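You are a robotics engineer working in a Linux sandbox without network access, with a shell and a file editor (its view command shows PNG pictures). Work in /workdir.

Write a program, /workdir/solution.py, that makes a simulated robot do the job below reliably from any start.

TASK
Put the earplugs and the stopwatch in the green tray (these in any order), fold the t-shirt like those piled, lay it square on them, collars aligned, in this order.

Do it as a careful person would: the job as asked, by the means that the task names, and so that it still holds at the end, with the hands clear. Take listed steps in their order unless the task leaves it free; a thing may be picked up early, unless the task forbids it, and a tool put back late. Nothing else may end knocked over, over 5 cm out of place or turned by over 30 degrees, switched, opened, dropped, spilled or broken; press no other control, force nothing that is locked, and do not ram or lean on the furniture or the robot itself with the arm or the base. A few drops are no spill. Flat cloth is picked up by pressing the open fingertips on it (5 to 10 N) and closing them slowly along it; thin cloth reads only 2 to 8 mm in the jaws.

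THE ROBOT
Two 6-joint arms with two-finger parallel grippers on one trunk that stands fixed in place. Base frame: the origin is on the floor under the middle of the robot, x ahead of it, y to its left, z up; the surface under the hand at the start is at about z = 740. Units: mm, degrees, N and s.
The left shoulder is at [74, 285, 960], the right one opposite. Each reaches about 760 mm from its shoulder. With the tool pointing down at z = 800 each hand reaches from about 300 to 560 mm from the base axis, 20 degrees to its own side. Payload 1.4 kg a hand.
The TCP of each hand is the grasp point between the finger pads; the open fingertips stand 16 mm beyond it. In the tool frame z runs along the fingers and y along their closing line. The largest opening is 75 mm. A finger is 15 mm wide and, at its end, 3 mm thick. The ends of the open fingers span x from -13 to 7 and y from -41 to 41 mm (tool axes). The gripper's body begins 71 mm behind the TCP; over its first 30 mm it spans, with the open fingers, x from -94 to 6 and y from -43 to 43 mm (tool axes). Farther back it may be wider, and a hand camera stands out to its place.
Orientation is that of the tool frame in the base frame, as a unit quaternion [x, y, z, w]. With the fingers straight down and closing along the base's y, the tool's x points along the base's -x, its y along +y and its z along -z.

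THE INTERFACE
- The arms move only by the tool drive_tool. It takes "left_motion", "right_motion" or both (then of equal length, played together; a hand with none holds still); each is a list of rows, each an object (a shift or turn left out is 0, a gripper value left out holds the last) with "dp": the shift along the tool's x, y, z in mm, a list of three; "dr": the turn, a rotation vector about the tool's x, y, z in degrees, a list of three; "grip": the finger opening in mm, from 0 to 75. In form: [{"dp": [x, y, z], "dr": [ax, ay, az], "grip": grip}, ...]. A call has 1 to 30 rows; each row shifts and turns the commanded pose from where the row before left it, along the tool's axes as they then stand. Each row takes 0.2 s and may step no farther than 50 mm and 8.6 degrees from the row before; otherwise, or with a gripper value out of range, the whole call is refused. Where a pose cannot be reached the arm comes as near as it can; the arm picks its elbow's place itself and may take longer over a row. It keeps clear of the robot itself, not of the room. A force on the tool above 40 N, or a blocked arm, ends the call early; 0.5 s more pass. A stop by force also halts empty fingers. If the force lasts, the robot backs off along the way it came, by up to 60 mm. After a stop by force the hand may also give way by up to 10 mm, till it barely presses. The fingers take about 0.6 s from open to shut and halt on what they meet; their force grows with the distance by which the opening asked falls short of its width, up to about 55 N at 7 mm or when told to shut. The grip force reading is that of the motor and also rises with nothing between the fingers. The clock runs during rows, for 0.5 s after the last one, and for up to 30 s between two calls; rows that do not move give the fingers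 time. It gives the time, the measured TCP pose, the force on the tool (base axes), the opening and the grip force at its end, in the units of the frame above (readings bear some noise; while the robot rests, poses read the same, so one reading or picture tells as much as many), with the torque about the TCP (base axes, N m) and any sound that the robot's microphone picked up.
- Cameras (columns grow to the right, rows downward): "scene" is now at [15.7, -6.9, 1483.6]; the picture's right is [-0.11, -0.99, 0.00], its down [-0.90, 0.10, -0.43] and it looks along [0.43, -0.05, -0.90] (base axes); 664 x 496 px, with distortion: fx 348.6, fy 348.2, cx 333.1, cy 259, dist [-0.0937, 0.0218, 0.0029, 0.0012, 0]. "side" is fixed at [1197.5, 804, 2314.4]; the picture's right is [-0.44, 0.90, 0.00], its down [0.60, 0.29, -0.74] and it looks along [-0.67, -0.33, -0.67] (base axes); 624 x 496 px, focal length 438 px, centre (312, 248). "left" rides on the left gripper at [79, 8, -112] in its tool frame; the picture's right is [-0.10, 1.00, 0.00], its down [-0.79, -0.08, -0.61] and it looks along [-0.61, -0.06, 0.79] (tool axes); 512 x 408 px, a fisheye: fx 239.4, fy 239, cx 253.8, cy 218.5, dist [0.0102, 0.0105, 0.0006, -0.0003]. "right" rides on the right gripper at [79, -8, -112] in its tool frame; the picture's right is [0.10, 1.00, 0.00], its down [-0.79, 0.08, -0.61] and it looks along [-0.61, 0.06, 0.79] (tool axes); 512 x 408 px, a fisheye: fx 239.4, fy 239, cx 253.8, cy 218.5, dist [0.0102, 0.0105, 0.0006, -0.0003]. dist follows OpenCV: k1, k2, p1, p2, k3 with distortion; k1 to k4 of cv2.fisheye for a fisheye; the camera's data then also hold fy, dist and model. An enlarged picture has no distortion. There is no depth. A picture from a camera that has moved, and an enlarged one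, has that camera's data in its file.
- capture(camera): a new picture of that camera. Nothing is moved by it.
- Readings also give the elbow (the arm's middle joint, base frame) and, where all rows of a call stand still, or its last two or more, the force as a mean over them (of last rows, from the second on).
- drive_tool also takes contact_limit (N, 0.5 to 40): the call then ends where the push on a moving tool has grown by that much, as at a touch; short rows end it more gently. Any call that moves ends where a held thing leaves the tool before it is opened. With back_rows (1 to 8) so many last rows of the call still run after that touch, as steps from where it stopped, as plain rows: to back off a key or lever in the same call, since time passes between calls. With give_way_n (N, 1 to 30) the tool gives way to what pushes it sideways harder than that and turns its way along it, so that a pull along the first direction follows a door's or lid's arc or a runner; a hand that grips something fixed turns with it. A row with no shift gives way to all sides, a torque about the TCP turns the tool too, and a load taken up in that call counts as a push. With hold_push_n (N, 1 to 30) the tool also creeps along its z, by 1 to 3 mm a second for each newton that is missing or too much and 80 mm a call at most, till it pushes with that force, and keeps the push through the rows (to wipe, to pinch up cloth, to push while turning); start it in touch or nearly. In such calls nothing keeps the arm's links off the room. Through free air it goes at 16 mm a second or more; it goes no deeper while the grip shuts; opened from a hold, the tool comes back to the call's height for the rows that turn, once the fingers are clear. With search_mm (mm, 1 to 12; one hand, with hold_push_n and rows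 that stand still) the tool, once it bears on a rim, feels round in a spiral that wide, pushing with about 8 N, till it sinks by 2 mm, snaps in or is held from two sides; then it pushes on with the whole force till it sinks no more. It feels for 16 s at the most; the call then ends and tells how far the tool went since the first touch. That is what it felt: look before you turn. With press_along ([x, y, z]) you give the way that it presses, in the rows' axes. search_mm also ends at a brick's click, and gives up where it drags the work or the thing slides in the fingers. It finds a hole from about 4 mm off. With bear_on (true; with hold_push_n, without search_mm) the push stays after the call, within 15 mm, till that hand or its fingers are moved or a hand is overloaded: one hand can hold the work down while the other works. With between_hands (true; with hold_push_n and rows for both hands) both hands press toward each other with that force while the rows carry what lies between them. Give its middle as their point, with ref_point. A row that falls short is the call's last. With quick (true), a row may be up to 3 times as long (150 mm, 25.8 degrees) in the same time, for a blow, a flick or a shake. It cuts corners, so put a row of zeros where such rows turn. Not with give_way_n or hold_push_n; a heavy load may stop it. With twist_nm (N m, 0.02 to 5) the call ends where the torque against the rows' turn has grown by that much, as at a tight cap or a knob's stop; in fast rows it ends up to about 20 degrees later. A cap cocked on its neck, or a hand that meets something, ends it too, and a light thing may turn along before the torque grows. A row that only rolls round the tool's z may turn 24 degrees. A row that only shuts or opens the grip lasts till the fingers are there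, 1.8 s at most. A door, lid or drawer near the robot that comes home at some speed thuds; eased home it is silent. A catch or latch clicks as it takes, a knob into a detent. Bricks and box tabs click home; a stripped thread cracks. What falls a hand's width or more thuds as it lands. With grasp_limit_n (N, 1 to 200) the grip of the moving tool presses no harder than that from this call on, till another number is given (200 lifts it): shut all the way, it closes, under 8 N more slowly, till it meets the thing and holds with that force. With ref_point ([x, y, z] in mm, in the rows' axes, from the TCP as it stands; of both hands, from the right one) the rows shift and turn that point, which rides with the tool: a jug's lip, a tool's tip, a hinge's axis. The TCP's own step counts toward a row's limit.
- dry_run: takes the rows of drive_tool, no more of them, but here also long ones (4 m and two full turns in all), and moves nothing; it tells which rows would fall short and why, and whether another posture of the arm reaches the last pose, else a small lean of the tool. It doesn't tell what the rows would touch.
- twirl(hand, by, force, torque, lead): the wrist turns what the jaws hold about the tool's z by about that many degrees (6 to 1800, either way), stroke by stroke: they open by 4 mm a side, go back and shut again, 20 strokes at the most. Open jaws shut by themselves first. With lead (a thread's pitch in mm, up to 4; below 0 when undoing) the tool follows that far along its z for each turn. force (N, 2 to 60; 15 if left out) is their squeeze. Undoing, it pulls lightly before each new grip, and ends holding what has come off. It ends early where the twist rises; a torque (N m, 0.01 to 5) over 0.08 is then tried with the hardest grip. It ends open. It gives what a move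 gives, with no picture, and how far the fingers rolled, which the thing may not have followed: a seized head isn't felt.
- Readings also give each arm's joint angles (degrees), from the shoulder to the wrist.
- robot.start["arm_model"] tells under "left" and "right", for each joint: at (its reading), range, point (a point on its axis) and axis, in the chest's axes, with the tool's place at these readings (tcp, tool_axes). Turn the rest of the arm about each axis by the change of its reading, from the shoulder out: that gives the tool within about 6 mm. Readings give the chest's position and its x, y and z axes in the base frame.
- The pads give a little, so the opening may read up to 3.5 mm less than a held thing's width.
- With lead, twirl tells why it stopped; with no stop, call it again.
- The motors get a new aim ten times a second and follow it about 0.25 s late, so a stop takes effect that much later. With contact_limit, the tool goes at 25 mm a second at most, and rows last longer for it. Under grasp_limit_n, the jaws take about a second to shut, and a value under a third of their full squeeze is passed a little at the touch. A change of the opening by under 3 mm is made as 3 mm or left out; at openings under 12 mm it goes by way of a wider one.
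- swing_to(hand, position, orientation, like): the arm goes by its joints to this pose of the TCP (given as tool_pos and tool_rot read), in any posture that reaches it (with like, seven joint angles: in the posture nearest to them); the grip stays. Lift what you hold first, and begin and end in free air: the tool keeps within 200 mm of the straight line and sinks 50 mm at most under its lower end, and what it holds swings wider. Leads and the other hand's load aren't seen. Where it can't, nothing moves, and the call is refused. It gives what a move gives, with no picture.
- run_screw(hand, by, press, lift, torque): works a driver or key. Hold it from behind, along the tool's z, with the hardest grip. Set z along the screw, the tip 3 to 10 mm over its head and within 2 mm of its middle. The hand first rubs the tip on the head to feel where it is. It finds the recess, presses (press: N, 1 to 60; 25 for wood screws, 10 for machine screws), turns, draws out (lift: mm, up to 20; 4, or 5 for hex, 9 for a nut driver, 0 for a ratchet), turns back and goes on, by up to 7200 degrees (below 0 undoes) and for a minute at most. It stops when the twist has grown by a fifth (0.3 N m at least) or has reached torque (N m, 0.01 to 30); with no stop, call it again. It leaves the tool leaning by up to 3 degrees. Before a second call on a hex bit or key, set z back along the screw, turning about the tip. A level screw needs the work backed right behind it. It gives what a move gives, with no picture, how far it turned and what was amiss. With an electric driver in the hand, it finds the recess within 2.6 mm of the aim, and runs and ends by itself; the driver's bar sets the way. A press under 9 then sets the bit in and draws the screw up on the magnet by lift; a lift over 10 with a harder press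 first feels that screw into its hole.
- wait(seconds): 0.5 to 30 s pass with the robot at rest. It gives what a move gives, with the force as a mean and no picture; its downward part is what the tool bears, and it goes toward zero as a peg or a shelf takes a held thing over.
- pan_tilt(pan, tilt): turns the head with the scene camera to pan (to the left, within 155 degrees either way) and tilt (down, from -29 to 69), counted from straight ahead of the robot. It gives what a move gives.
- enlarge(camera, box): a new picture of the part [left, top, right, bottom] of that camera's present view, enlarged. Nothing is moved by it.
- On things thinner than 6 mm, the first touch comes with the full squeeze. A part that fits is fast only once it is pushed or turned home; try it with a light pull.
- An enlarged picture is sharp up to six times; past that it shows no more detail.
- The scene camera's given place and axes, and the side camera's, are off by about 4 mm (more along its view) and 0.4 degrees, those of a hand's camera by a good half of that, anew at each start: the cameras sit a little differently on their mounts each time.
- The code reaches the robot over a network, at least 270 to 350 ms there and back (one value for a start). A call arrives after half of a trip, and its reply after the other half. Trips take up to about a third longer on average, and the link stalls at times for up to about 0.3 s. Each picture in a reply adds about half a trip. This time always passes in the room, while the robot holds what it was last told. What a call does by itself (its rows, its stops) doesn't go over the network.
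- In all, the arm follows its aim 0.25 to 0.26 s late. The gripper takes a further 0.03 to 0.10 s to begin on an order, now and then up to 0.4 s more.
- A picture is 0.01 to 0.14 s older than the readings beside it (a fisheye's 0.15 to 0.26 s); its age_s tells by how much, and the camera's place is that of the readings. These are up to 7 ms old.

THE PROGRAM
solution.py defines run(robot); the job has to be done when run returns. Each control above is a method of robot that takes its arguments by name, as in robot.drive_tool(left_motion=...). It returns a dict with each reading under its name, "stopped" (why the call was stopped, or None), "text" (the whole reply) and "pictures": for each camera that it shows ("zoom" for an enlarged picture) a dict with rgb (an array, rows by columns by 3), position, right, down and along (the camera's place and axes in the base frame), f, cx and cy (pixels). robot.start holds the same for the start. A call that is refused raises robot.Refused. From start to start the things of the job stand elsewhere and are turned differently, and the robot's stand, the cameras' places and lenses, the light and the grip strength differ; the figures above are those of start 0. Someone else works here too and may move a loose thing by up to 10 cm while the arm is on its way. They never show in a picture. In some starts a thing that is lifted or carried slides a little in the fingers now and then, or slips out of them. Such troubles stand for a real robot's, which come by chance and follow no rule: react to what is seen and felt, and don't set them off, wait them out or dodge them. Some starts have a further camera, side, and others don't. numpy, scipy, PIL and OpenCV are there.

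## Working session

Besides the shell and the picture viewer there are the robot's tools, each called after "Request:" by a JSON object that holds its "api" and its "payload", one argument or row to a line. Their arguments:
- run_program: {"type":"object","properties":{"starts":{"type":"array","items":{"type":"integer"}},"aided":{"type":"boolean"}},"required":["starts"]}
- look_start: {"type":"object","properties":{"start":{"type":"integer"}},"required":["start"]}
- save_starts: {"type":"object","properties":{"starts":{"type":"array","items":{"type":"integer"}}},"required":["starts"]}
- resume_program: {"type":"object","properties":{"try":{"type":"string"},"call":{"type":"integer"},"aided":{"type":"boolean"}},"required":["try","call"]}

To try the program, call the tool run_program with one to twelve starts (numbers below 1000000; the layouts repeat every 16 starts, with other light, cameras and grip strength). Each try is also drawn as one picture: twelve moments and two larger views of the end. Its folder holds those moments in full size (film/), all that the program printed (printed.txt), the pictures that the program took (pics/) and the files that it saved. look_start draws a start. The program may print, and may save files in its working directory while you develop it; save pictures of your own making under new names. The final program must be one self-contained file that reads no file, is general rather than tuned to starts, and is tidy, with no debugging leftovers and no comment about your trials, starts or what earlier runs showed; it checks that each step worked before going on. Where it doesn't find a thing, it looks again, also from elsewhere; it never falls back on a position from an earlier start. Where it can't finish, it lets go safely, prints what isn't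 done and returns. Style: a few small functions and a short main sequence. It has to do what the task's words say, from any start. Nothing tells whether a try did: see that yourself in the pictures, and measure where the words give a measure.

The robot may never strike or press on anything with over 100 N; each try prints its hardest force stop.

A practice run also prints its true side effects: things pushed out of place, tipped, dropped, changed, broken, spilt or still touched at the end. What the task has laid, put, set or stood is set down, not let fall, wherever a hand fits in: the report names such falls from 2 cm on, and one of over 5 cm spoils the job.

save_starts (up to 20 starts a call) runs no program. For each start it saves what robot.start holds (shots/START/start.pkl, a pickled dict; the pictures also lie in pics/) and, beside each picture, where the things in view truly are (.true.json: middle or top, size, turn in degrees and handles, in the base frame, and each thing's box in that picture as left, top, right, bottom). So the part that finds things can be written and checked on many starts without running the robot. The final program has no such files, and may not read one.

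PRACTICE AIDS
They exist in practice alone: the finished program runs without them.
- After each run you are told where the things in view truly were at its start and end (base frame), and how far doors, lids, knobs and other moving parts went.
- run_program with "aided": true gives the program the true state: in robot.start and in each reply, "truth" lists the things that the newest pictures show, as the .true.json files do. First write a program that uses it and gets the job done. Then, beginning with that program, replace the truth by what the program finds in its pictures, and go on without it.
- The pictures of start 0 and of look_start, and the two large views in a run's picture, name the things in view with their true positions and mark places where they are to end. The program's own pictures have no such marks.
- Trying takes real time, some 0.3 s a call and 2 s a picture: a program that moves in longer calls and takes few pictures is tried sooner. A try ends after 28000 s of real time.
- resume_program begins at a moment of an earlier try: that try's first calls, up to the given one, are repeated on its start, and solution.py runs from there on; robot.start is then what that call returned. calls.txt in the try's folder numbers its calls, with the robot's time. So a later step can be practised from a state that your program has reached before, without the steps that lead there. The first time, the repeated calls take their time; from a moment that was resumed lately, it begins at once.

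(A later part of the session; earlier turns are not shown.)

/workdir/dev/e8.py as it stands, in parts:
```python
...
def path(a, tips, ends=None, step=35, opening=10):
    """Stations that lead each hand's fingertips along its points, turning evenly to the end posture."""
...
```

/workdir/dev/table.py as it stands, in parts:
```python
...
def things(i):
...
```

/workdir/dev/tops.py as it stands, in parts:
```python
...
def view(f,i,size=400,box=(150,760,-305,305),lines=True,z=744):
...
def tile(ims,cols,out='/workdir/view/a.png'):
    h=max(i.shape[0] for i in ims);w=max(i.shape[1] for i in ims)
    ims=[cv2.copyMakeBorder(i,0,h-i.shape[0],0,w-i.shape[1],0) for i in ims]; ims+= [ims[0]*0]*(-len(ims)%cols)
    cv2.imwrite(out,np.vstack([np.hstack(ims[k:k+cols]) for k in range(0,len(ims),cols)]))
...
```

```bash
cd /workdir; cat dev/e7.py; cat dev/fake3.py; cat dev/chk.sh; cat dev/tops.py; cat dev/piles.py
```

```text
def at_z(p, z=CLOTH):
    return np.array([p[0], p[1], z])


def look(robot, pic):
    return shirt_mask(zoom(robot, pic, 'scene', (170, -400, 740), (790, 420, 740)))


def flat_frame(mask):
    pts = GRID[mask]
    v = Y
    for _ in range(3):
        u = np.cross(v, UP)
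        left, right = (extreme(pts, .26 * u + s * v) for s in (1, -1))
        v = unit(heading(left - right))
    u = np.cross(v, UP)
    return at_z((left + right) / 2), u, v, np.linalg.norm(left - right) / 2


def edge(mask, u, v, lo=.06, hi=.88):
    """Line fitted to the outline on the side v: a point, its direction and the worst stray."""
    pts = GRID[mask]
    a, b = pts @ u[:2], pts @ v[:2]
    cuts = a.min() + np.linspace(lo, hi, 30) * np.ptp(a)
    side = np.array([b[np.abs(a - c) < 2].max() for c in cuts])
    k = np.polyfit(cuts, side, 1)
    d = u + k[0] * v
    return at_z(u * cuts.mean() + v * side.mean()), d / np.linalg.norm(d), np.abs(side - np.polyval(k, cuts)).max()


def rim(mask, u, v, along):
    """The outline's point on the side v, that far along u."""
    pts = GRID[mask]
    return at_z(u * along + v * (pts[np.abs(pts @ u[:2] - along) < 8] @ v[:2]).max())


def path(a, tips, ends=None, step=35, opening=45):
    """Stations that lead each hand's fingertips along its points, turning evenly to the end posture."""
    st = [{'step': step} for _ in next(iter(tips.values()))]
    for h, pts in tips.items():
        rot, q, lead = a.pose(h)[1], a.joints(h), 0
        end = near(h, pts[-1], (ends or {}).get(h, rot), other=st[-1].get('left'), opening=opening)
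        for i, p in enumerate(pts):
            was, q = q, solve(h, p, near(h, p, between(rot, end, (i + 1) / len(pts)), other=st[i].get('left'), opening=opening))
            lead = np.clip(lead + 2 * (q - was), -PLAY, PLAY)
            st[i][h] = q + lead
    if len(tips) == 2:
        least = min(apart(s['left'], s['right'])[0] for s in st)
        if least < 45: print('apart', round(least), end=' ')
    return st


def register(robot, a, h, mask):
    r = hand_error(robot.capture(camera=h)['pictures'][h], a.pose(h)[0], mask)
    if r is None or r[2] < .6:
        print('REG', r and round(r[2], 2), end=' ')
    return r[0] if r else np.zeros(6)


def pinch(robot, a, mask, spots, rots, opening, force=7):
    hands = list(spots)
    high = {}
    for h in hands:
        high[h] = solve(h, spots[h] + UP * 90, near(h, spots[h] + UP * 90, rots[h], other=high.get('left')))
    a.travel(high, grip=opening)
    err = {h: register(robot, a, h, mask) for h in hands}
    touch = {h: spots[h] - err[h][:3] + UP * (1 + 9 * np.hypot(*rots[h][:2, 2])) for h in hands}
    above = lambda h, z: solve(h, touch[h] + UP * z, turn(-.7 * err[h][3:]) @ rots[h])
    a.go({**{h: above(h, 18) for h in hands}, 'step': 30}, tag='hover')
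    a.go({**{h: a.steered(h, above(h, 10)) for h in hands}, 'rows': 2}, tag='low')
    low = {h: (a.pose(h)[0] - touch[h]).round() for h in hands}
    land = {h: a.steered(h, above(h, min(-1, low[h][2] - 4))) for h in hands}
    a.go({**land, 'rows': 2}, {**{h: land[h] + pressing(h, above(h, 0), force) - above(h, 0) for h in hands}, 'rows': 2}, tag='press')
    for h in hands:
        print(h[0], tell(rots[h]), 'e', *err[h][:3].round().astype(int), 'low', *low[h].astype(int), 'at', *(a.pose(h)[0] - touch[h]).round().astype(int), 'F', round(a.last[h + '_force'][2]), end=' | ')
        robot.capture(camera=h)
    a.go(*[{**{h: a.aim[h] for h in hands}, 'grip': g} for g in np.linspace(opening, 0, 4)[1:]], tag='close')
    print('gap', *[a.gap(h) for h in hands])
    return {h: err[h][:3] for h in hands}


def release(robot, a, tips, opening=35, away=0 * UP):
    hands = list(tips)
    print('end', *[(tell(a.pose(h)[1]), *(a.pose(h)[0] - tips[h][-1]).round().astype(int).tolist(), a.gap(h)) for h in hands])
    for h in hands:
        robot.capture(camera=h)
    poses = {h: a.pose(h) for h in hands}
    a.go({**{h: a.aim[h] for h in hands}, 'grip': opening, 'rows': 2},
         *path(a, {h: [p + UP * 25, p + away + UP * 90] for h, (p, r) in poses.items()}, opening=opening), {h: solve(h, *PARK[h]) for h in hands}, tag='away')


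def arc(start, end, height, n=8):
    t = np.radians(np.linspace(0, 180, n + 1)[1:])[:, None]
    return start + (end - start) * (1 - np.cos(t)) / 2 + UP * height * np.sin(t)


def fold_flap(robot, a, mask, bite, du, high, opening=40):
    o, u, v, span = flat_frame(mask)
    out = unit(heading(v) + 28)
    spot = o + v * span + np.cross(UP, out) * 24 - out * (bite - opening / 2)
    err = pinch(robot, a, mask, {'left': spot}, {'left': level('left', spot, heading(out) - 90)}, opening)['left']
    held = spot - out * opening / 2
    d = (held - o) @ v - 105
    tips = {'left': arc(spot, held - v * (2 * d - 5) + u * du + UP * 18, high * d - 9) - err}
    a.go(*path(a, tips, {'left': turn(UP, -45) @ a.pose('left')[1]}), tag='flap')
    release(robot, a, tips)


def turn_over(robot, a, mask, pic, tray_edge, far, close, bite, height, roll, opening=40):
    p, u, stray = edge(mask, X, Y)
    v = np.cross(UP, u)
    top = (GRID[mask] @ u[:2]).max()
    print('edge', *p[:2].round(), round(heading(u), 1), round(stray))
    spots = {h: rim(mask, u, v, top - 510 + w) - v * (bite - opening / 2) for h, w in (('left', far), ('right', close))}
    rots = {'left': level('left', spots['left'], heading(u))}
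    rots['right'] = level('right', spots['right'], heading(u), other=solve('left', spots['left'], rots['left']))
    err = pinch(robot, a, mask, spots, rots, opening)
    pull = min(tray_edge - 45, 270) - max(s[1] for s in spots.values()) + bite
    tips = {}
    for h, s in spots.items():
        held = s + v * ((p - s) @ v - bite)
        lead = [s + UP * 15] + [held + UP * 40 + v * pull * f for f in (.33, .67, 1)]
        end = lead[-1] - v * (2 * (212 - bite) + 8 - 10) - UP * 24
        over = [lead[-1] + (end - lead[-1]) * f + UP * (height - 28) * k for f, k in zip((.1, .25, .42, .58, .75, .9, 1), (.35, .75, 1, 1, .65, .28, 0))]
        tips[h] = np.r_[lead, over] - err[h] + u * (4 if h == 'left' else -4)
    print('pull', round(pull), end=' ')
    a.go(*path(a, tips, {'right': turn(u, roll) @ rots['right']}), tag='page')
    zoom(robot, pic, 'scene', (170, -400, 740), (790, 420, 740))
    release(robot, a, tips)


def lay(robot, a, mask, pile, opening, inset, taut):
    (pl, ul, sl), (pr, ur, sr) = edge(mask, X, Y), edge(mask, X, -Y)
    u = unit(heading(ul + ur)); v = np.cross(UP, u)
    along = GRID[mask] @ u[:2]
    print('strip', round((pl - pr) @ v), round(heading(ul), 1), round(heading(ur), 1), round(sl), round(sr), 'len', round(np.ptp(along)))
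    sides = {'left': 1, 'right': -1}
    spots = {h: rim(mask, u, s * v, along.max() - 254) - s * v * inset for h, s in sides.items()}
    rots = {'left': level('left', spots['left'], heading(u) - 90, 40, twist=4, either=False), 'right': level('right', spots['right'], heading(u) - 90, -20, twist=4, either=False)}
    half = np.linalg.norm(spots['left'] - spots['right']) / 2 + taut
    start = (spots['left'] + spots['right']) / 2
    pu = unit(pile['yaw'] + 90); pv = np.cross(UP, pu)
    hang = 255 - opening / 2
    end = at_z(pile['centre'], 781 + 18) + pu * (122 + 4 - hang)
    end += pu * max(0, 188 + half * abs(pv[0]) - end[0])
    def within(c, w):
        d = (c + w * half - BASE['left']) * [1, 1, 0]
        return c - pu * max(0, np.linalg.norm(d) - 750) / .45
    far = end + pu * (hang + 10) + UP * hang
    up = [(start + UP * z, v) for z in (20, 90, 160, 230, far[2] + 15 - CLOTH)]
    over = [(up[-1][0] + (within(far, pv) - up[-1][0]) * f, unit(heading(v) + (heading(pv) - heading(v)) * f)) for f in (.25, .5, .75, 1)]
    down = [(within(end + pu * (hang - 5) * f + UP * (hang - 35) * f, pv), pv) for f in np.linspace(1, 0, 6)]
    err = pinch(robot, a, mask, spots, rots, opening)
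    tips = lambda way: {h: np.array([c + s * w * half for c, w in way]) - err[h] for h, s in sides.items()}
    ends = {h: turn(UP, heading(pv) - heading(v)) @ rots[h] for h in HANDS}
    a.go(*path(a, tips(up), None, 40), tag='lift')
    robot.enlarge(camera='scene', box=[200, 40, 470, 320])
    a.go(*path(a, tips(over), ends, 40), {'rows': 1}, tag='carry')
    print('over', *[(tell(a.pose(h)[1]), *(a.pose(h)[0] - tips(over)[h][-1]).round().astype(int).tolist(), a.gap(h)) for h in HANDS])
    robot.enlarge(camera='scene', box=[380, 20, 660, 320])
    a.go(*path(a, tips(down), ends, 25, 30), tag='lay')
    release(robot, a, tips(down), 28, X * 25)


def survey(robot, a, mask):
    o = flat_frame(mask)[0]
    for h, s in (('left', 1), ('right', -1)):
        for dx, dy, yaw, lean in ((-150, 100, 0, 0), (0, 60, -30, 20), (60, -120, -45, 55), (-100, 0, -90, 50)):
            p = o + [dx, s * dy, 90]
            a.travel({h: solve(h, p, near(h, p, tool(s * yaw, lean)))})
            robot.capture(camera=h)
        a.travel({h: solve(h, *PARK[h])})


def run(robot):
    a = Arms(robot)
    k = PANS.index(robot.start['head pan, tilt'][0])
    pile = truth_of(robot.start, 'folded blue t-shirt')
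    OBSTACLES.append((np.array(pile['centre'][:2]), np.array([130, 120]), 785))
    flap, page, last = {
        0: ((24, 0, .45), (400, 90, 22, 140, 0), (40, 16, 4)),
        2: ((32, 0, .6), (410, 90, 22, 110, 30), (50, 20, 8)),
        13: ((24, 8, .6), (400, 80, 26, 140, 30), (40, 20, 8)),
        14: ((32, -8, .45), (410, 80, 18, 170, 0), (50, 16, 4)),
        4: ((24, -8, .6), (410, 90, 22, 140, 30), (40, 16, 8)),
        7: ((32, 8, .45), (420, 70, 22, 110, 0), (50, 20, 4)),
        12: ((24, 0, .6), (400, 100, 18, 140, 0), (40, 24, 4)),
        5: ((32, 0, .45), (400, 70, 26, 170, 30), (50, 16, 8)),
        9: ((24, 8, .45), (420, 90, 22, 140, 0), (40, 20, 4)),
        3: ((32, 0, .6), (420, 90, 18, 110, 30), (60, 20, 8)),
        6: ((24, 0, .45), (420, 100, 26, 170, 0), (40, 12, 8)),
        15: ((32, -8, .6), (410, 80, 22, 140, 30), (50, 20, 12))}[k]
    for h in HANDS:
        a.swing(h, *PARK[h])
    robot.pan_tilt(pan=0, tilt=62)
    pic = robot.capture(camera='scene')['pictures']['scene']
    mask = look(robot, pic)
    if k in (0, 4, 5, 9, 6, 13):
        survey(robot, a, mask)
    tray_edge = flat_frame(mask)[0][1] - 5 + 330
    fold_flap(robot, a, mask, *flap)
    turn_over(robot, a, look(robot, pic), pic, tray_edge, *page)
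    lay(robot, a, look(robot, pic), pile, *last)
    c = np.array(pile['centre'])
    zoom(robot, pic, 'scene', c - [170, 170, 30], c + [170, 170, 30])
"""fake run with synthetic masks"""
import sys,importlib.util,numpy as np,cv2
sys.path.insert(0,'/workdir/dev')
from fake import Fake
from table import things
sp=importlib.util.spec_from_file_location('sol','/workdir/solution.py');m=importlib.util.module_from_spec(sp);sp.loader.exec_module(m)
def draw(P):
    im=np.zeros(m.GRID.shape[:2],np.uint8)
    cv2.fillPoly(im,[((np.array(P)-m.GRID[0,0])/1.5)[:,::-1].round().astype(np.int32)],1); return im>0
def poly(i,pts):
    c=np.array(things(i)['blue t-shirt']['own_corners']); o=(c[0]+c[1])[:2]/2; v=(c[1]-c[0])[:2]; v/=np.linalg.norm(v); u=np.array([v[1],-v[0]])
    return draw([o+u*a+v*b for a,b in pts])
half=[(0,182),(300,178),(297,228),(386,275),(465,150),(510,55)]; cut=[(0,105),(487,105),(510,55)]
mir=lambda h:[(a,-b) for a,b in h[::-1]]
for i in map(int,sys.argv[1:]):
    print('==',i); f=Fake(i); m.OBSTACLES.clear(); m.LOG.clear(); n=[0]
    x0=things(i)['blue t-shirt']['centre'][0]-259.5; yc=things(i)['blue t-shirt']['centre'][1]
    def look(*a):
        n[0]+=1
        if n[0]==1: return poly(i,half+[(484,0)]+mir(half))
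        if n[0]==2: return poly(i,cut+[(484,0)]+mir(half))
        if n[0]==3: return poly(i,cut+[(484,0)]+mir(cut))
        sh=570-x0-510; pk=[(253+sh,106),(497+sh,106),(510+sh,55)]
        if n[0] in (4,5): return poly(i,pk+mir(pk))
        y=min(30,yc+65)+98
        return draw([(400-b,y-(a-sh-381.5)) for a,b in pk+mir(pk)])
    m.look=look; m.hand_error=lambda *a:(np.zeros(6),0,1)
    m.run(f); print('T',round(f.r['time_s']))
cd /tmp; (python3 /workdir/dev/fake3.py $1 > /tmp/o1.txt 2>&1 &  python3 /workdir/dev/fake3.py $2 > /tmp/o2.txt 2>&1; wait); cat o1.txt o2.txt | grep -oE '== [0-9]+|(stance )?apart [-0-9 ]+|JUMP [a-z]+ [0-9]+ [0-9]+|SHORT.*|travel [-0-9]+|Error.*|^T [0-9]+|gap|far' | paste -sd' ' | sed 's/== /\n== /g'
"""plan views of scene zooms: python3 tops.py RUN starts... [-k idx,idx] """
import sys,glob,cv2,numpy as np
sys.path.insert(0,'/workdir/dev')
from cam import load,project
from table import things
def view(f,i,size=400,box=(150,760,-305,305),lines=True,z=744):
    T=things(i%16); c=np.array(T['blue t-shirt']['own_corners']); o=(c[0]+c[1])/2; v=(c[1]-c[0])*[1,1,0]; v/=np.linalg.norm(v); u=np.cross(v,[0,0,1.])
    yc=T['blue t-shirt']['centre'][1]; s=(box[1]-box[0])/size
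    X,Y=np.meshgrid(np.arange(box[1],box[0],-s),np.arange(box[3],box[2],-s)+yc,indexing='ij')
    pic=load(f); uv=project(pic,np.stack([X,Y,0*X+z],-1)).astype(np.float32)
    im=cv2.remap(cv2.GaussianBlur(pic['rgb'],(0,0),.6),uv[...,0],uv[...,1],cv2.INTER_LINEAR)[:,:,::-1]
    im=np.clip((im/255.)**.8*270,0,255).astype(np.uint8).copy()
    if lines:
        for sg in (1,-1):
            for a in range(0,500,16):
                p=o+u*a+v*105*sg; cv2.circle(im,(int((box[3]+yc-p[1])/s),int((box[1]-p[0])/s)),1,(0,0,255),-1)
    cv2.putText(im,f.split('/')[-3][4:]+' '+f.split('/')[-1][:3],(3,12),0,.45,(0,0,200)); return im
def tile(ims,cols,out='/workdir/view/a.png'):
    h=max(i.shape[0] for i in ims);w=max(i.shape[1] for i in ims)
    ims=[cv2.copyMakeBorder(i,0,h-i.shape[0],0,w-i.shape[1],0) for i in ims]; ims+= [ims[0]*0]*(-len(ims)%cols)
    cv2.imwrite(out,np.vstack([np.hstack(ims[k:k+cols]) for k in range(0,len(ims),cols)]))
if __name__=='__main__':
    run,cols,size,idx=sys.argv[1],int(sys.argv[2]),int(sys.argv[3]),[int(x) for x in sys.argv[4].split(',')]
    ims=[]
    for s in sys.argv[5:]:
        fs=sorted(glob.glob(f'/workdir/runs/{run}_start{s}/pics/*_zoom.png'))
        ims+=[view(fs[k],int(s),size) for k in idx if -len(fs)<=k<len(fs)]
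    tile(ims,cols)
"""plan views of the last zoom at the pile: RUN COLS SIZE starts..."""
import sys,glob,cv2,numpy as np
sys.path.insert(0,'/workdir/dev')
from cam import load,project
from table import things
from tops import tile
def view(f,i,size,z=797):
    p=things(i%16)['pile']; a=np.radians(p['yaw']+90); u=np.array([np.cos(a),np.sin(a)]); v=np.array([-u[1],u[0]]); c=np.array(p['centre'][:2])
    g=np.linspace(190,-190,size); A,B=np.meshgrid(g,g,indexing='ij'); xy=c+A[...,None]*u+B[...,None]*v
    pic=load(f); uv=project(pic,np.dstack([xy,0*A+z])).astype(np.float32)
    im=cv2.remap(pic['rgb'],uv[...,0],uv[...,1],cv2.INTER_CUBIC)[:,:,::-1]
    im=np.clip((im/255.)**.7*280,0,255).astype(np.uint8).copy(); s=size/380
    cv2.rectangle(im,(int(82.5*s),int(68*s)),(int(297.5*s),int(312*s)),(0,0,255),1)
    cv2.putText(im,f.split('/')[-3][4:],(3,12),0,.45,(0,0,200)); return im
if __name__=='__main__':
    tile([view(sorted(glob.glob(f'/workdir/runs/{sys.argv[1]}_start{s}/pics/*_zoom.png'))[-1],int(s),int(sys.argv[3])) for s in sys.argv[4:]],int(sys.argv[2]))
```

View /workdir/start0/pics/000_scene.png

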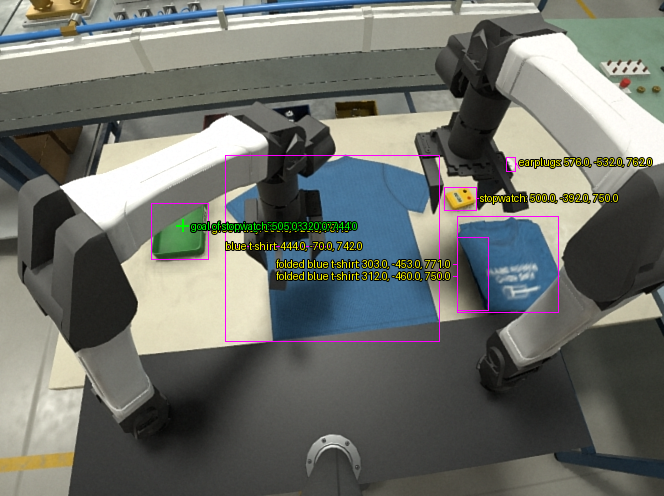

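```bash
cd /workdir; cat dev/table.py; cat dev/fake.py; cat dev/cam.py; cat dev/mont.py; python3 -c "
import sys; sys.path.insert(0,'dev')
from table import things
import json
for i in range(16):
    T=things(i)
    print(i, {k:([round(x) for x in v['centre']], round(v.get('yaw',0))) for k,v in T.items()})
"; ls runs/009_start0 runs/009_start0/pics | head -80
```

```text
import json,numpy as np,glob,pickle
L=np.array([60,300.]);R=np.array([60,-300.])
def things(i):
    T={}
    for c in ('scene','side','left','right'):
        try: t=json.load(open(f'/workdir/shots/{i}/pics/000_{c}.true.json'))['things']
        except Exception: continue
        for x in t:
            n=x['name']
            if n.startswith('folded'): n='pile' if x['centre'][2]>760 else 'pile2'
            T.setdefault(n,x)
    return T
if __name__=='__main__':
  for i in range(16):
    T=things(i); p=T['pile']; a=np.radians(p['yaw']+90); u=np.array([np.cos(a),np.sin(a)]); v=np.array([-u[1],u[0]]); c=np.array(p['centre'][:2])
    fl=c+u*122+v*100; nl=c-u*122+v*100; nr=c-u*122-v*100
    s=pickle.load(open(f'/workdir/shots/{i}/start.pkl','rb'))
    f=lambda n:(T[n]['centre'][:2],int(np.linalg.norm(T[n]['centre'][:2]-R)),T[n]['yaw']) if n in T else None
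    print(i,'yc',T['blue t-shirt']['centre'][:2],'pile',c,round(p['yaw']+90),'FL r',int(np.linalg.norm(fl-L)),'NL',nl.round(),'NR',nr.round(),'jar',f('earplugs'),'watch',f('stopwatch'),'side' in s['pictures'],s['head pan, tilt'][0], s['chest position'])
"""Kinematic stand-in for the robot, to catch crashes before a real try."""
import sys,pickle,json,numpy as np,importlib.util
from scipy.spatial.transform import Rotation as Rot
class Fake:
    class Refused(Exception): pass
    def __init__(s,i):
        s.start=pickle.load(open(f'/workdir/shots/{i}/start.pkl','rb'))
        s.start['truth']=sum([json.load(open(f'/workdir/shots/{i}/pics/000_{c}.true.json'))['things'] for c in s.start['pictures']],[])
        s.r=dict(s.start); s.r['text']=''
    def drive_tool(s,**k):
        s.r=dict(s.r)
        for h in ('left','right'):
            rows=k.get(h+'_motion')
            if not rows: continue
            assert len(rows)<=30
            p=np.array(s.r[h+'_tool_pos']);R=Rot.from_quat(s.r[h+'_tool_rot'])
            for r in rows:
                dp=r.get('dp',[0,0,0]);dr=r.get('dr',[0,0,0])
                assert np.linalg.norm(dp)<=50 and (np.linalg.norm(dr)<=8.6 or (abs(dr[0])+abs(dr[1])<1e-6 and abs(dr[2])<=24)),r
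                p=p+R.apply(dp);R=R*Rot.from_rotvec(dr,degrees=True)
                if 'grip' in r: assert 0<=r['grip']<=75; s.r[h+'_finger_gap']=max(r['grip'],4)
            s.r[h+'_tool_pos']=p.tolist();s.r[h+'_tool_rot']=R.as_quat().tolist(); n=len(rows)
        s.r['time_s']+=.85+.2*n
        return s.r
    def swing_to(s,hand,position,orientation,like=None):
        s.r=dict(s.r); s.r[hand+'_tool_pos']=position; s.r[hand+'_tool_rot']=orientation; return s.r
    def pan_tilt(s,**k): return s.r
    def wait(s,**k): return s.r
    def dry_run(s,**k): return s.r
    def capture(s,camera): return dict(s.r,pictures=s.start['pictures'])
    def enlarge(s,camera,box): return dict(s.r,pictures={'zoom':s.start['pictures'][camera]})
if __name__=='__main__':
    sp=importlib.util.spec_from_file_location('sol','/workdir/solution.py');m=importlib.util.module_from_spec(sp);sp.loader.exec_module(m)
    for i in sys.argv[1:]:
        print('==',i); f=Fake(int(i)); m.run(f); print('T',f.r['time_s'])
import numpy as np, cv2, json, pickle
def load(path):
    d=json.load(open(path.replace('.png','.json')))
    d={k:(np.array(v) if isinstance(v,list) else v) for k,v in d.items()}
    d['rgb']=cv2.imread(path)[:,:,::-1].copy()
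    return d
def project(pic,P):
    P=np.asarray(P,float); d=P-pic['position']
    x,y,z=d@pic['right'],d@pic['down'],d@pic['along']
    k=pic.get('dist')
    if pic.get('model')=='fisheye':
        r=np.hypot(x,y)+1e-9; t=np.arctan2(r,z)
        s=t*(1+k[0]*t**2+k[1]*t**4+k[2]*t**6+k[3]*t**8)/r
        u,v=x*s,y*s
    else:
        u,v=x/z,y/z
        if k is not None:
            r2=u*u+v*v; s=1+k[0]*r2+k[1]*r2**2+k[4]*r2**3
            u,v=u*s+2*k[2]*u*v+k[3]*(r2+2*u*u), v*s+k[2]*(r2+2*v*v)+2*k[3]*u*v
    return np.stack([pic['f']*u+pic['cx'],pic.get('fy',pic['f'])*v+pic['cy']],-1)
def top(pic,z,x0=100,x1=900,y0=-700,y1=700,s=1.0):
    xs=np.arange(x1,x0,-s); ys=np.arange(y1,y0,-s)
    X,Y=np.meshgrid(xs,ys,indexing='ij')
    uv=project(pic,np.stack([X,Y,np.full_like(X,z,dtype=float)],-1)).astype(np.float32)
    return cv2.remap(pic['rgb'],uv[...,0],uv[...,1],cv2.INTER_CUBIC)
def grid(im,x0=100,x1=900,y0=-700,y1=700,s=1.0,step=100):
    im=np.ascontiguousarray(im[:,:,::-1])
    for x in range(int(np.floor(x0/step))*step+step,int(x1),step):
        r=int((x1-x)/s); im[r,::4]=(0,0,255); cv2.putText(im,str(x),(2,r-2),0,0.4,(0,0,255))
    for y in range(int(np.floor(y0/step))*step+step,int(y1),step):
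        c=int((y1-y)/s); im[::4,c]=(0,0,255); cv2.putText(im,str(y),(c+2,12),0,0.4,(0,0,255))
    return im
import sys,cv2,numpy as np
def mont(files,out,cols=3,w=560):
    ims=[]
    for f in files:
        i=cv2.imread(f) if isinstance(f,str) else f
        i=cv2.resize(i,(w,int(w*i.shape[0]/i.shape[1])),interpolation=cv2.INTER_AREA if w<i.shape[1] else cv2.INTER_CUBIC)
        if isinstance(f,str): cv2.putText(i,f.split('/')[-3][:12]+' '+f.split('/')[-1][:-4],(4,14),0,0.5,(0,0,255),1)
        ims.append(i)
    h=max(i.shape[0] for i in ims)
    ims=[np.pad(i,((0,h-i.shape[0]),(0,0),(0,0))) for i in ims]
    while len(ims)%cols: ims.append(np.zeros_like(ims[0]))
    cv2.imwrite(out,np.vstack([np.hstack(ims[k:k+cols]) for k in range(0,len(ims),cols)]))
if __name__=='__main__':
    mont(sys.argv[3:],'/workdir/view/a.png',int(sys.argv[1]),int(sys.argv[2]))
runs/009_start0:
calls.txt
film
film.png
log.json
pics
printed.txt
solution.py

runs/009_start0/pics:
000_left.json
000_left.png
000_right.json
000_right.png
000_scene.json
000_scene.png
000_side.json
000_side.png
005_scene.json
005_scene.png
006_zoom.json
006_zoom.png
009_left.json
009_left.png
010_right.json
010_right.png
015_left.json
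015_left.png
016_right.json
016_right.png
023_zoom.json
023_zoom.png
026_right.json
026_right.png
027_left.json
027_left.png
032_right.json
032_right.png
033_left.json
033_left.png
040_zoom.json
040_zoom.pngTraceback (most recent call last):
  File "<string>", line 7, in <module>
    print(i, {k:([round(x) for x in v['centre']], round(v.get('yaw',0))) for k,v in T.items()})
                                    ~^^^^^^^^^^
KeyError: 'centre'
```

```bash
cd /workdir; python3 dev/table.py; cat runs/009_start9/printed.txt; python3 dev/tops.py 009 6 260 2,3,4,7 0 9 13 ; ls runs/009_start9/pics | grep zoom.png
```

```text
0 yc [444.0, -70.0] pile [ 303. -453.] 1 FL r 745 NL [ 179. -355.] NR [ 183. -555.] jar ([576.0, -532.0], 565, -110.0) watch ([500.0, -392.0], 449, 13.0) True -6.4 [0.1, -0.0, 960.2]
1 yc [444.0, 80.0] pile [ 321. -303.] -7 FL r 651 NL [ 212. -189.] NR [ 188. -387.] jar ([564.0, -327.0], 504, 26.0) watch ([549.0, -232.0], 493, 89.0) True 8.4 [-0.0, -0.1, 960.0]
2 yc [444.0, -70.0] pile [ 316. -426.] -8 FL r 753 NL [ 209. -310.] NR [ 181. -508.] jar ([679.0, -493.0], 648, -138.0) watch ([545.0, -482.0], 518, -63.0) True -4.6 [-0.1, 0.1, 960.1]
3 yc [444.0, 80.0] pile [ 308. -247.] -2 FL r 585 NL [ 190. -143.] NR [ 183. -343.] jar ([624.0, -451.0], 583, -145.0) watch ([536.0, -267.0], 477, 127.0) True 3.4 [-0.0, -0.0, 959.9]
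4 yc [444.0, -20.0] pile [ 306. -377.] 5 FL r 670 NL [ 176. -288.] NR [ 193. -487.] jar ([573.0, -492.0], 547, 88.0) watch ([549.0, -407.0], 500, 6.0) True -3.8 [-0.1, 0.0, 960.0]
5 yc [494.0, -20.0] pile [ 360. -378.] -5 FL r 729 NL [ 247. -268.] NR [ 230. -467.] jar ([577.0, -360.0], 520, -34.0) watch ([571.0, -466.0], 537, -107.0) True -7.3 [-0.0, -0.1, 960.1]
6 yc [444.0, 80.0] pile [ 312. -266.] 2 FL r 592 NL [ 187. -170.] NR [ 194. -370.] jar ([702.0, -249.0], 644, -159.0) watch ([543.0, -313.0], 483, -127.0) True 1.7 [-0.0, 0.3, 960.1]
7 yc [444.0, -20.0] pile [ 303. -379.] 10 FL r 657 NL [ 165. -302.] NR [ 200. -499.] jar ([561.0, -399.0], 510, 136.0) watch ([697.0, -322.0], 637, 90.0) True 8.2 [-0.1, -0.1, 960.1]
8 yc [444.0, 80.0] pile [ 291. -253.] 5 FL r 560 NL [ 161. -164.] NR [ 178. -363.] jar ([699.0, -217.0], 644, 91.0) watch ([505.0, -251.0], 447, -76.0) True 16.3 [-0.1, 0.2, 960.0]
9 yc [444.0, 80.0] pile [ 307. -261.] 6 FL r 574 NL [ 175. -174.] NR [ 196. -373.] jar ([708.0, -242.0], 650, -101.0) watch ([533.0, -452.0], 496, 119.0) True 11.7 [-0.2, -0.1, 960.0]
10 yc [444.0, 80.0] pile [ 302. -283.] -1 FL r 607 NL [ 182. -181.] NR [ 178. -381.] jar ([759.0, -222.0], 703, 80.0) watch ([518.0, -434.0], 477, -42.0) True 4.4 [0.1, -0.0, 960.0]
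11 yc [494.0, 80.0] pile [ 347. -315.] -6 FL r 674 NL [ 236. -203.] NR [ 215. -402.] jar ([555.0, -331.0], 495, -1.0) watch ([561.0, -462.0], 526, 17.0) True 1.9 [0.0, 0.2, 960.0]
12 yc [444.0, -20.0] pile [ 297. -413.] -4 FL r 721 NL [ 182. -305.] NR [ 168. -504.] jar ([708.0, -354.0], 650, -62.0) watch ([534.0, -364.0], 478, -90.0) True -2.1 [-0.1, 0.2, 960.0]
13 yc [444.0, -70.0] pile [ 327. -453.] -1 FL r 762 NL [ 207. -351.] NR [ 203. -551.] jar ([772.0, -371.0], 715, 26.0) watch ([550.0, -468.0], 518, -4.0) True -4.3 [0.1, 0.1, 960.0]
14 yc [444.0, -70.0] pile [ 300. -392.] 0 FL r 693 NL [ 178. -292.] NR [ 178. -492.] jar ([535.0, -560.0], 541, 6.0) watch ([537.0, -395.0], 486, -138.0) True -9.1 [0.1, -0.1, 959.9]
15 yc [444.0, 80.0] pile [ 335. -284.] -17 FL r 672 NL [ 248. -153.] NR [ 189. -344.] jar ([689.0, -348.0], 630, 107.0) watch ([464.0, -489.0], 446, 71.0) True -2.3 [0.0, -0.0, 960.0]
in=11 high=0.5 yaw=0 hem=125 hyaw=50 lift=260 dl=10 dr=-20 d3=35 side=26 bite=28 taut=6
l y30 l3 t55 e 0 7 8 at 0 -1 5 F 12 | r y-50 l33 t129 e -12 -22 -5 at -1 1 -3 F 8 | gap 4.2 2.7
end y-13 l16 t-35 -5 0 1 4.0 | y-50 l33 t134 -1 -8 -9 2.7 |
edge 95 -4.2 4
REG 0.27 r y-28 l18 t-21 e -5 -8 -4 at 0 0 -4 F 9 | l y52 l8 t-128 e 0 0 0 at -1 4 -3 F 8 | gap 2.7 0.0
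end y18 l34 t29 -2 0 1 2.5 | y53 l8 t-137 -3 3 -4 0.0 |
box 1 w 203 l 479 taper -5.6 stray 6 9
SHORT left [170. 154. 742.] 7.8
SHORT right [174. -62. 742.] 5.0
SHORT left [170. 154. 742.] 7.8
SHORT right [174. -62. 742.] 5.0
SHORT left [170. 154. 832.] 5.3
SHORT left [171. 153. 749.] 6.2
SHORT right [174. -51. 750.] 3.2
STOP hover None ["left ed as far as the arm can: row 1 (row 1: the arm would meet the robot's body; short by 19.0 mm and 5.0 degrees)"]
STOP low None ["left ed as far as the arm can: row 1 (row 1: the arm would meet the robot's body; short by 38.0 mm and 7.0 degrees)", "righted as far as the arm can: row 1 (row 1: the arm would meet the robot's body; short by 13.0 mm and 1.0 degrees)"]
STOP press None ["left ed as far as the arm can: row 1 (row 1: the arm would meet the robot's body; short by 31.0 mm and 5.0 degrees)"]
STOP press None ["left ed as far as the arm can: row 1 (row 1: the arm would meet the robot's body; short by 39.0 mm and 6.0 degrees)"]
l y-0 l43 t-179 e -1 1 0 at 10 5 80 F 3 | r y0 l43 t-180 e 0 -11 -1 at 0 -5 9 F 1 | gap 0.0 1.3
far 610 top y45 l44 t-111 y-32 l36 t131 end y98 l31 t-106 -16 4 -18 0.0 | y-83 l9 t25 -1 7 -3 1.1 |
box 18 w 204 l 352 taper 5.1 stray 38 13
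REG 0.43 l y-57 l33 t-61 e -3 -5 1 at -2 -6 -8 F 15 | r y75 l48 t74 e -7 -2 -6 at 4 3 0 F 9 | gap 3.8 2.5
over y-38 l49 t-49 5 -4 -9 3.6 | y76 l83 t67 -19 13 -22 2.3 | end y-38 l51 t-31 -4 7 -10 3.6 | y104 l41 t74 -14 5 -9 2.1 |
STOP away stopped in row 7 (left hand): the force on the tool passed its limit at 50 N (the readings are from after the stop) (hand on the robot's body); the commanded pose is now the measured one []
box -86 w 230 l 318 taper 2.4 stray 52 24
REG 0.53 REG 0.33 STOP press None ["righthed as far as the arm can: row 4 (row 4: the arm would meet the robot's body; short by 4.0 mm and 1.0 degrees)"]
l y-85 l39 t-86 e -1 -4 6 at 2 -4 -2 F 15 | r y-31 l12 t-31 e 0 0 0 at 0 1 -2 F 16 | STOP close stopped in row 7 (right hand): the force on the tool passed its limit at 40 N (the readings are from after the stop); the commanded pose is now the measured one []
gap 4.6 0.0
over y-22 l42 t-86 -2 2 -21 4.6 | y2 l29 t-13 -5 2 -6 0.0 | end y-11 l43 t-70 -3 7 -8 4.4 | y52 l24 t70 -4 -1 -5 0.0 |
005_zoom.png
022_zoom.png
039_zoom.png
054_zoom.png
060_zoom.png
074_zoom.png
076_zoom.png
082_zoom.png
095_zoom.png
097_zoom.png
102_zoom.png
```

View /workdir/view/a.png

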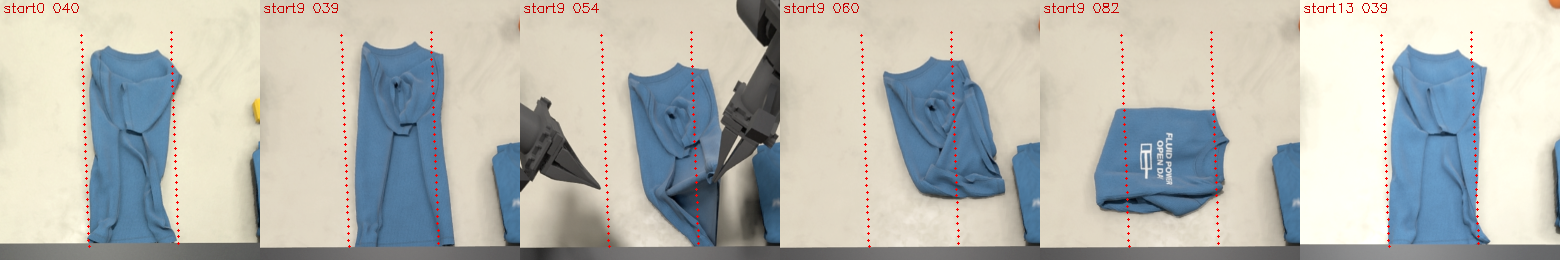

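```bash
cd /workdir; ls runs/008_start9/pics | grep zoom.png; python3 dev/tops.py 008 6 260 1,3 0 9 13 2 4 7 12 5 3 ; cp view/a.png view/b.png; python3 dev/piles.py 008 6 260 0 9 13 2 4 7 12 5 3 6 14 15
```

```text
005_zoom.png
043_zoom.png
058_zoom.png
064_zoom.png
078_zoom.png
081_zoom.png
088_zoom.png
```

View /workdir/view/b.png

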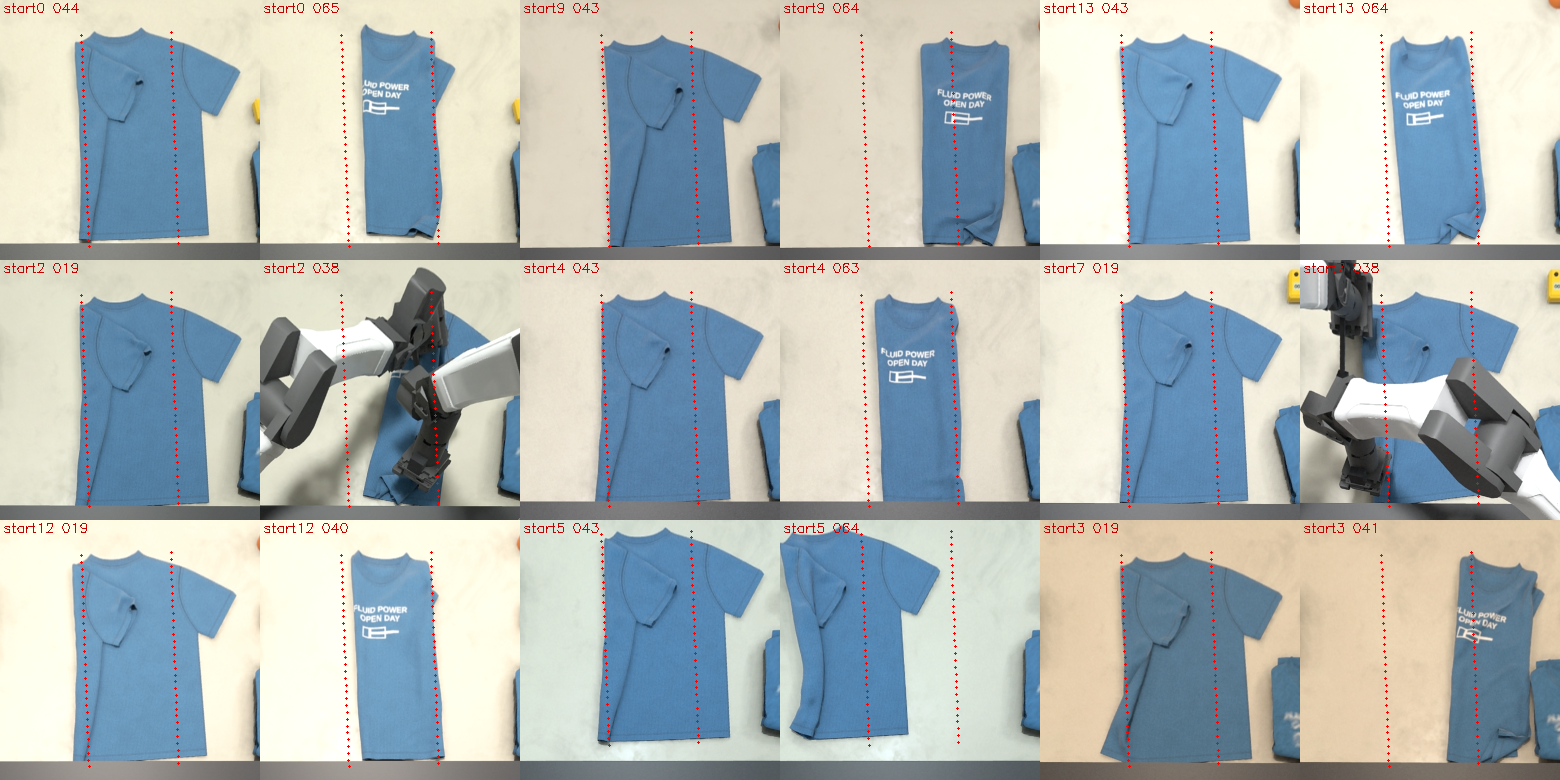

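View /workdir/view/a.png

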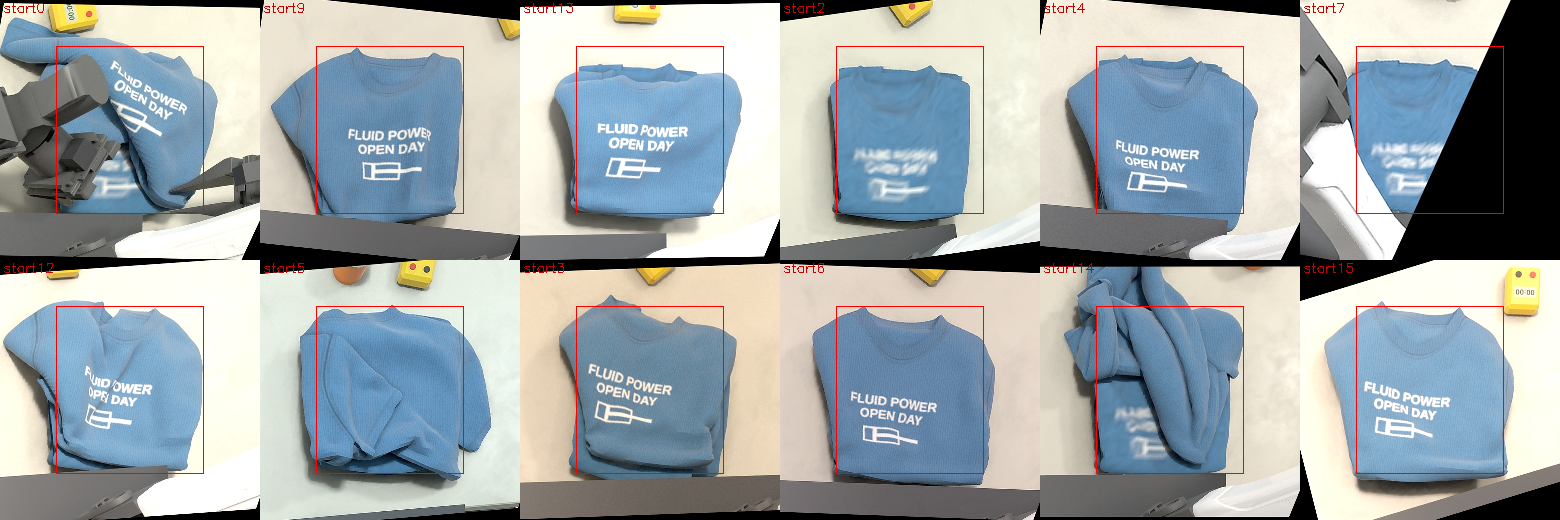

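```bash
cd /workdir; python3 - <<'E'
import sys,glob,cv2
sys.path.insert(0,'dev')
from tops import view,tile
ims=[]
for s in (9,12,4,13):
    fs=sorted(glob.glob(f'runs/008_start{s}/pics/*_zoom.png'))
    ims.append(view(fs[3],s,520,box=(170,740,-285,285),lines=False)[:,90:480])
for s in (9,13,12,4):
    fs=sorted(glob.glob(f'runs/008_start{s}/pics/*_zoom.png'))
    ims.append(view(fs[1],s,520,box=(170,740,-285,285))[:,90:480])
tile(ims,4)
E
python3 - <<'E'
import sys,glob,cv2
sys.path.insert(0,'/workdir/dev')
from tops import view,tile
ims=[]
for s in (0,4,2,7,3,13,12,6,5,15,11):
    fs=sorted(glob.glob(f'/workdir/runs/009_start{s}/pics/*_zoom.png'))
    if len(fs)>4: ims.append(view(fs[4],s,380,box=(230,670,-220,220),lines=False))
tile(ims,4,'/workdir/view/b.png')
E
grep -h -A3 "^box" runs/009_start{4,2,7,3,12,6,5,15,11}/printed.txt | grep -E "^far" | cut -c1-150
```

```text
far 543 top y6 l20 t-104 y-11 l29 t127 end y-0 l1 t-90 0 -3 -2 1.9 | y-0 l9 t30 -1 0 0 3.8 |
far 596 top y53 l35 t-127 y-51 l36 t126 end y36 l50 t-71 -3 0 0 0.0 | y-52 l5 t32 -7 -3 1 0.0 |
far 559 top y81 l10 t-83 y-73 l37 t108 end y84 l39 t-101 -5 -2 -2 3.4 | y-79 l4 t32 -4 3 3 3.6 |
```

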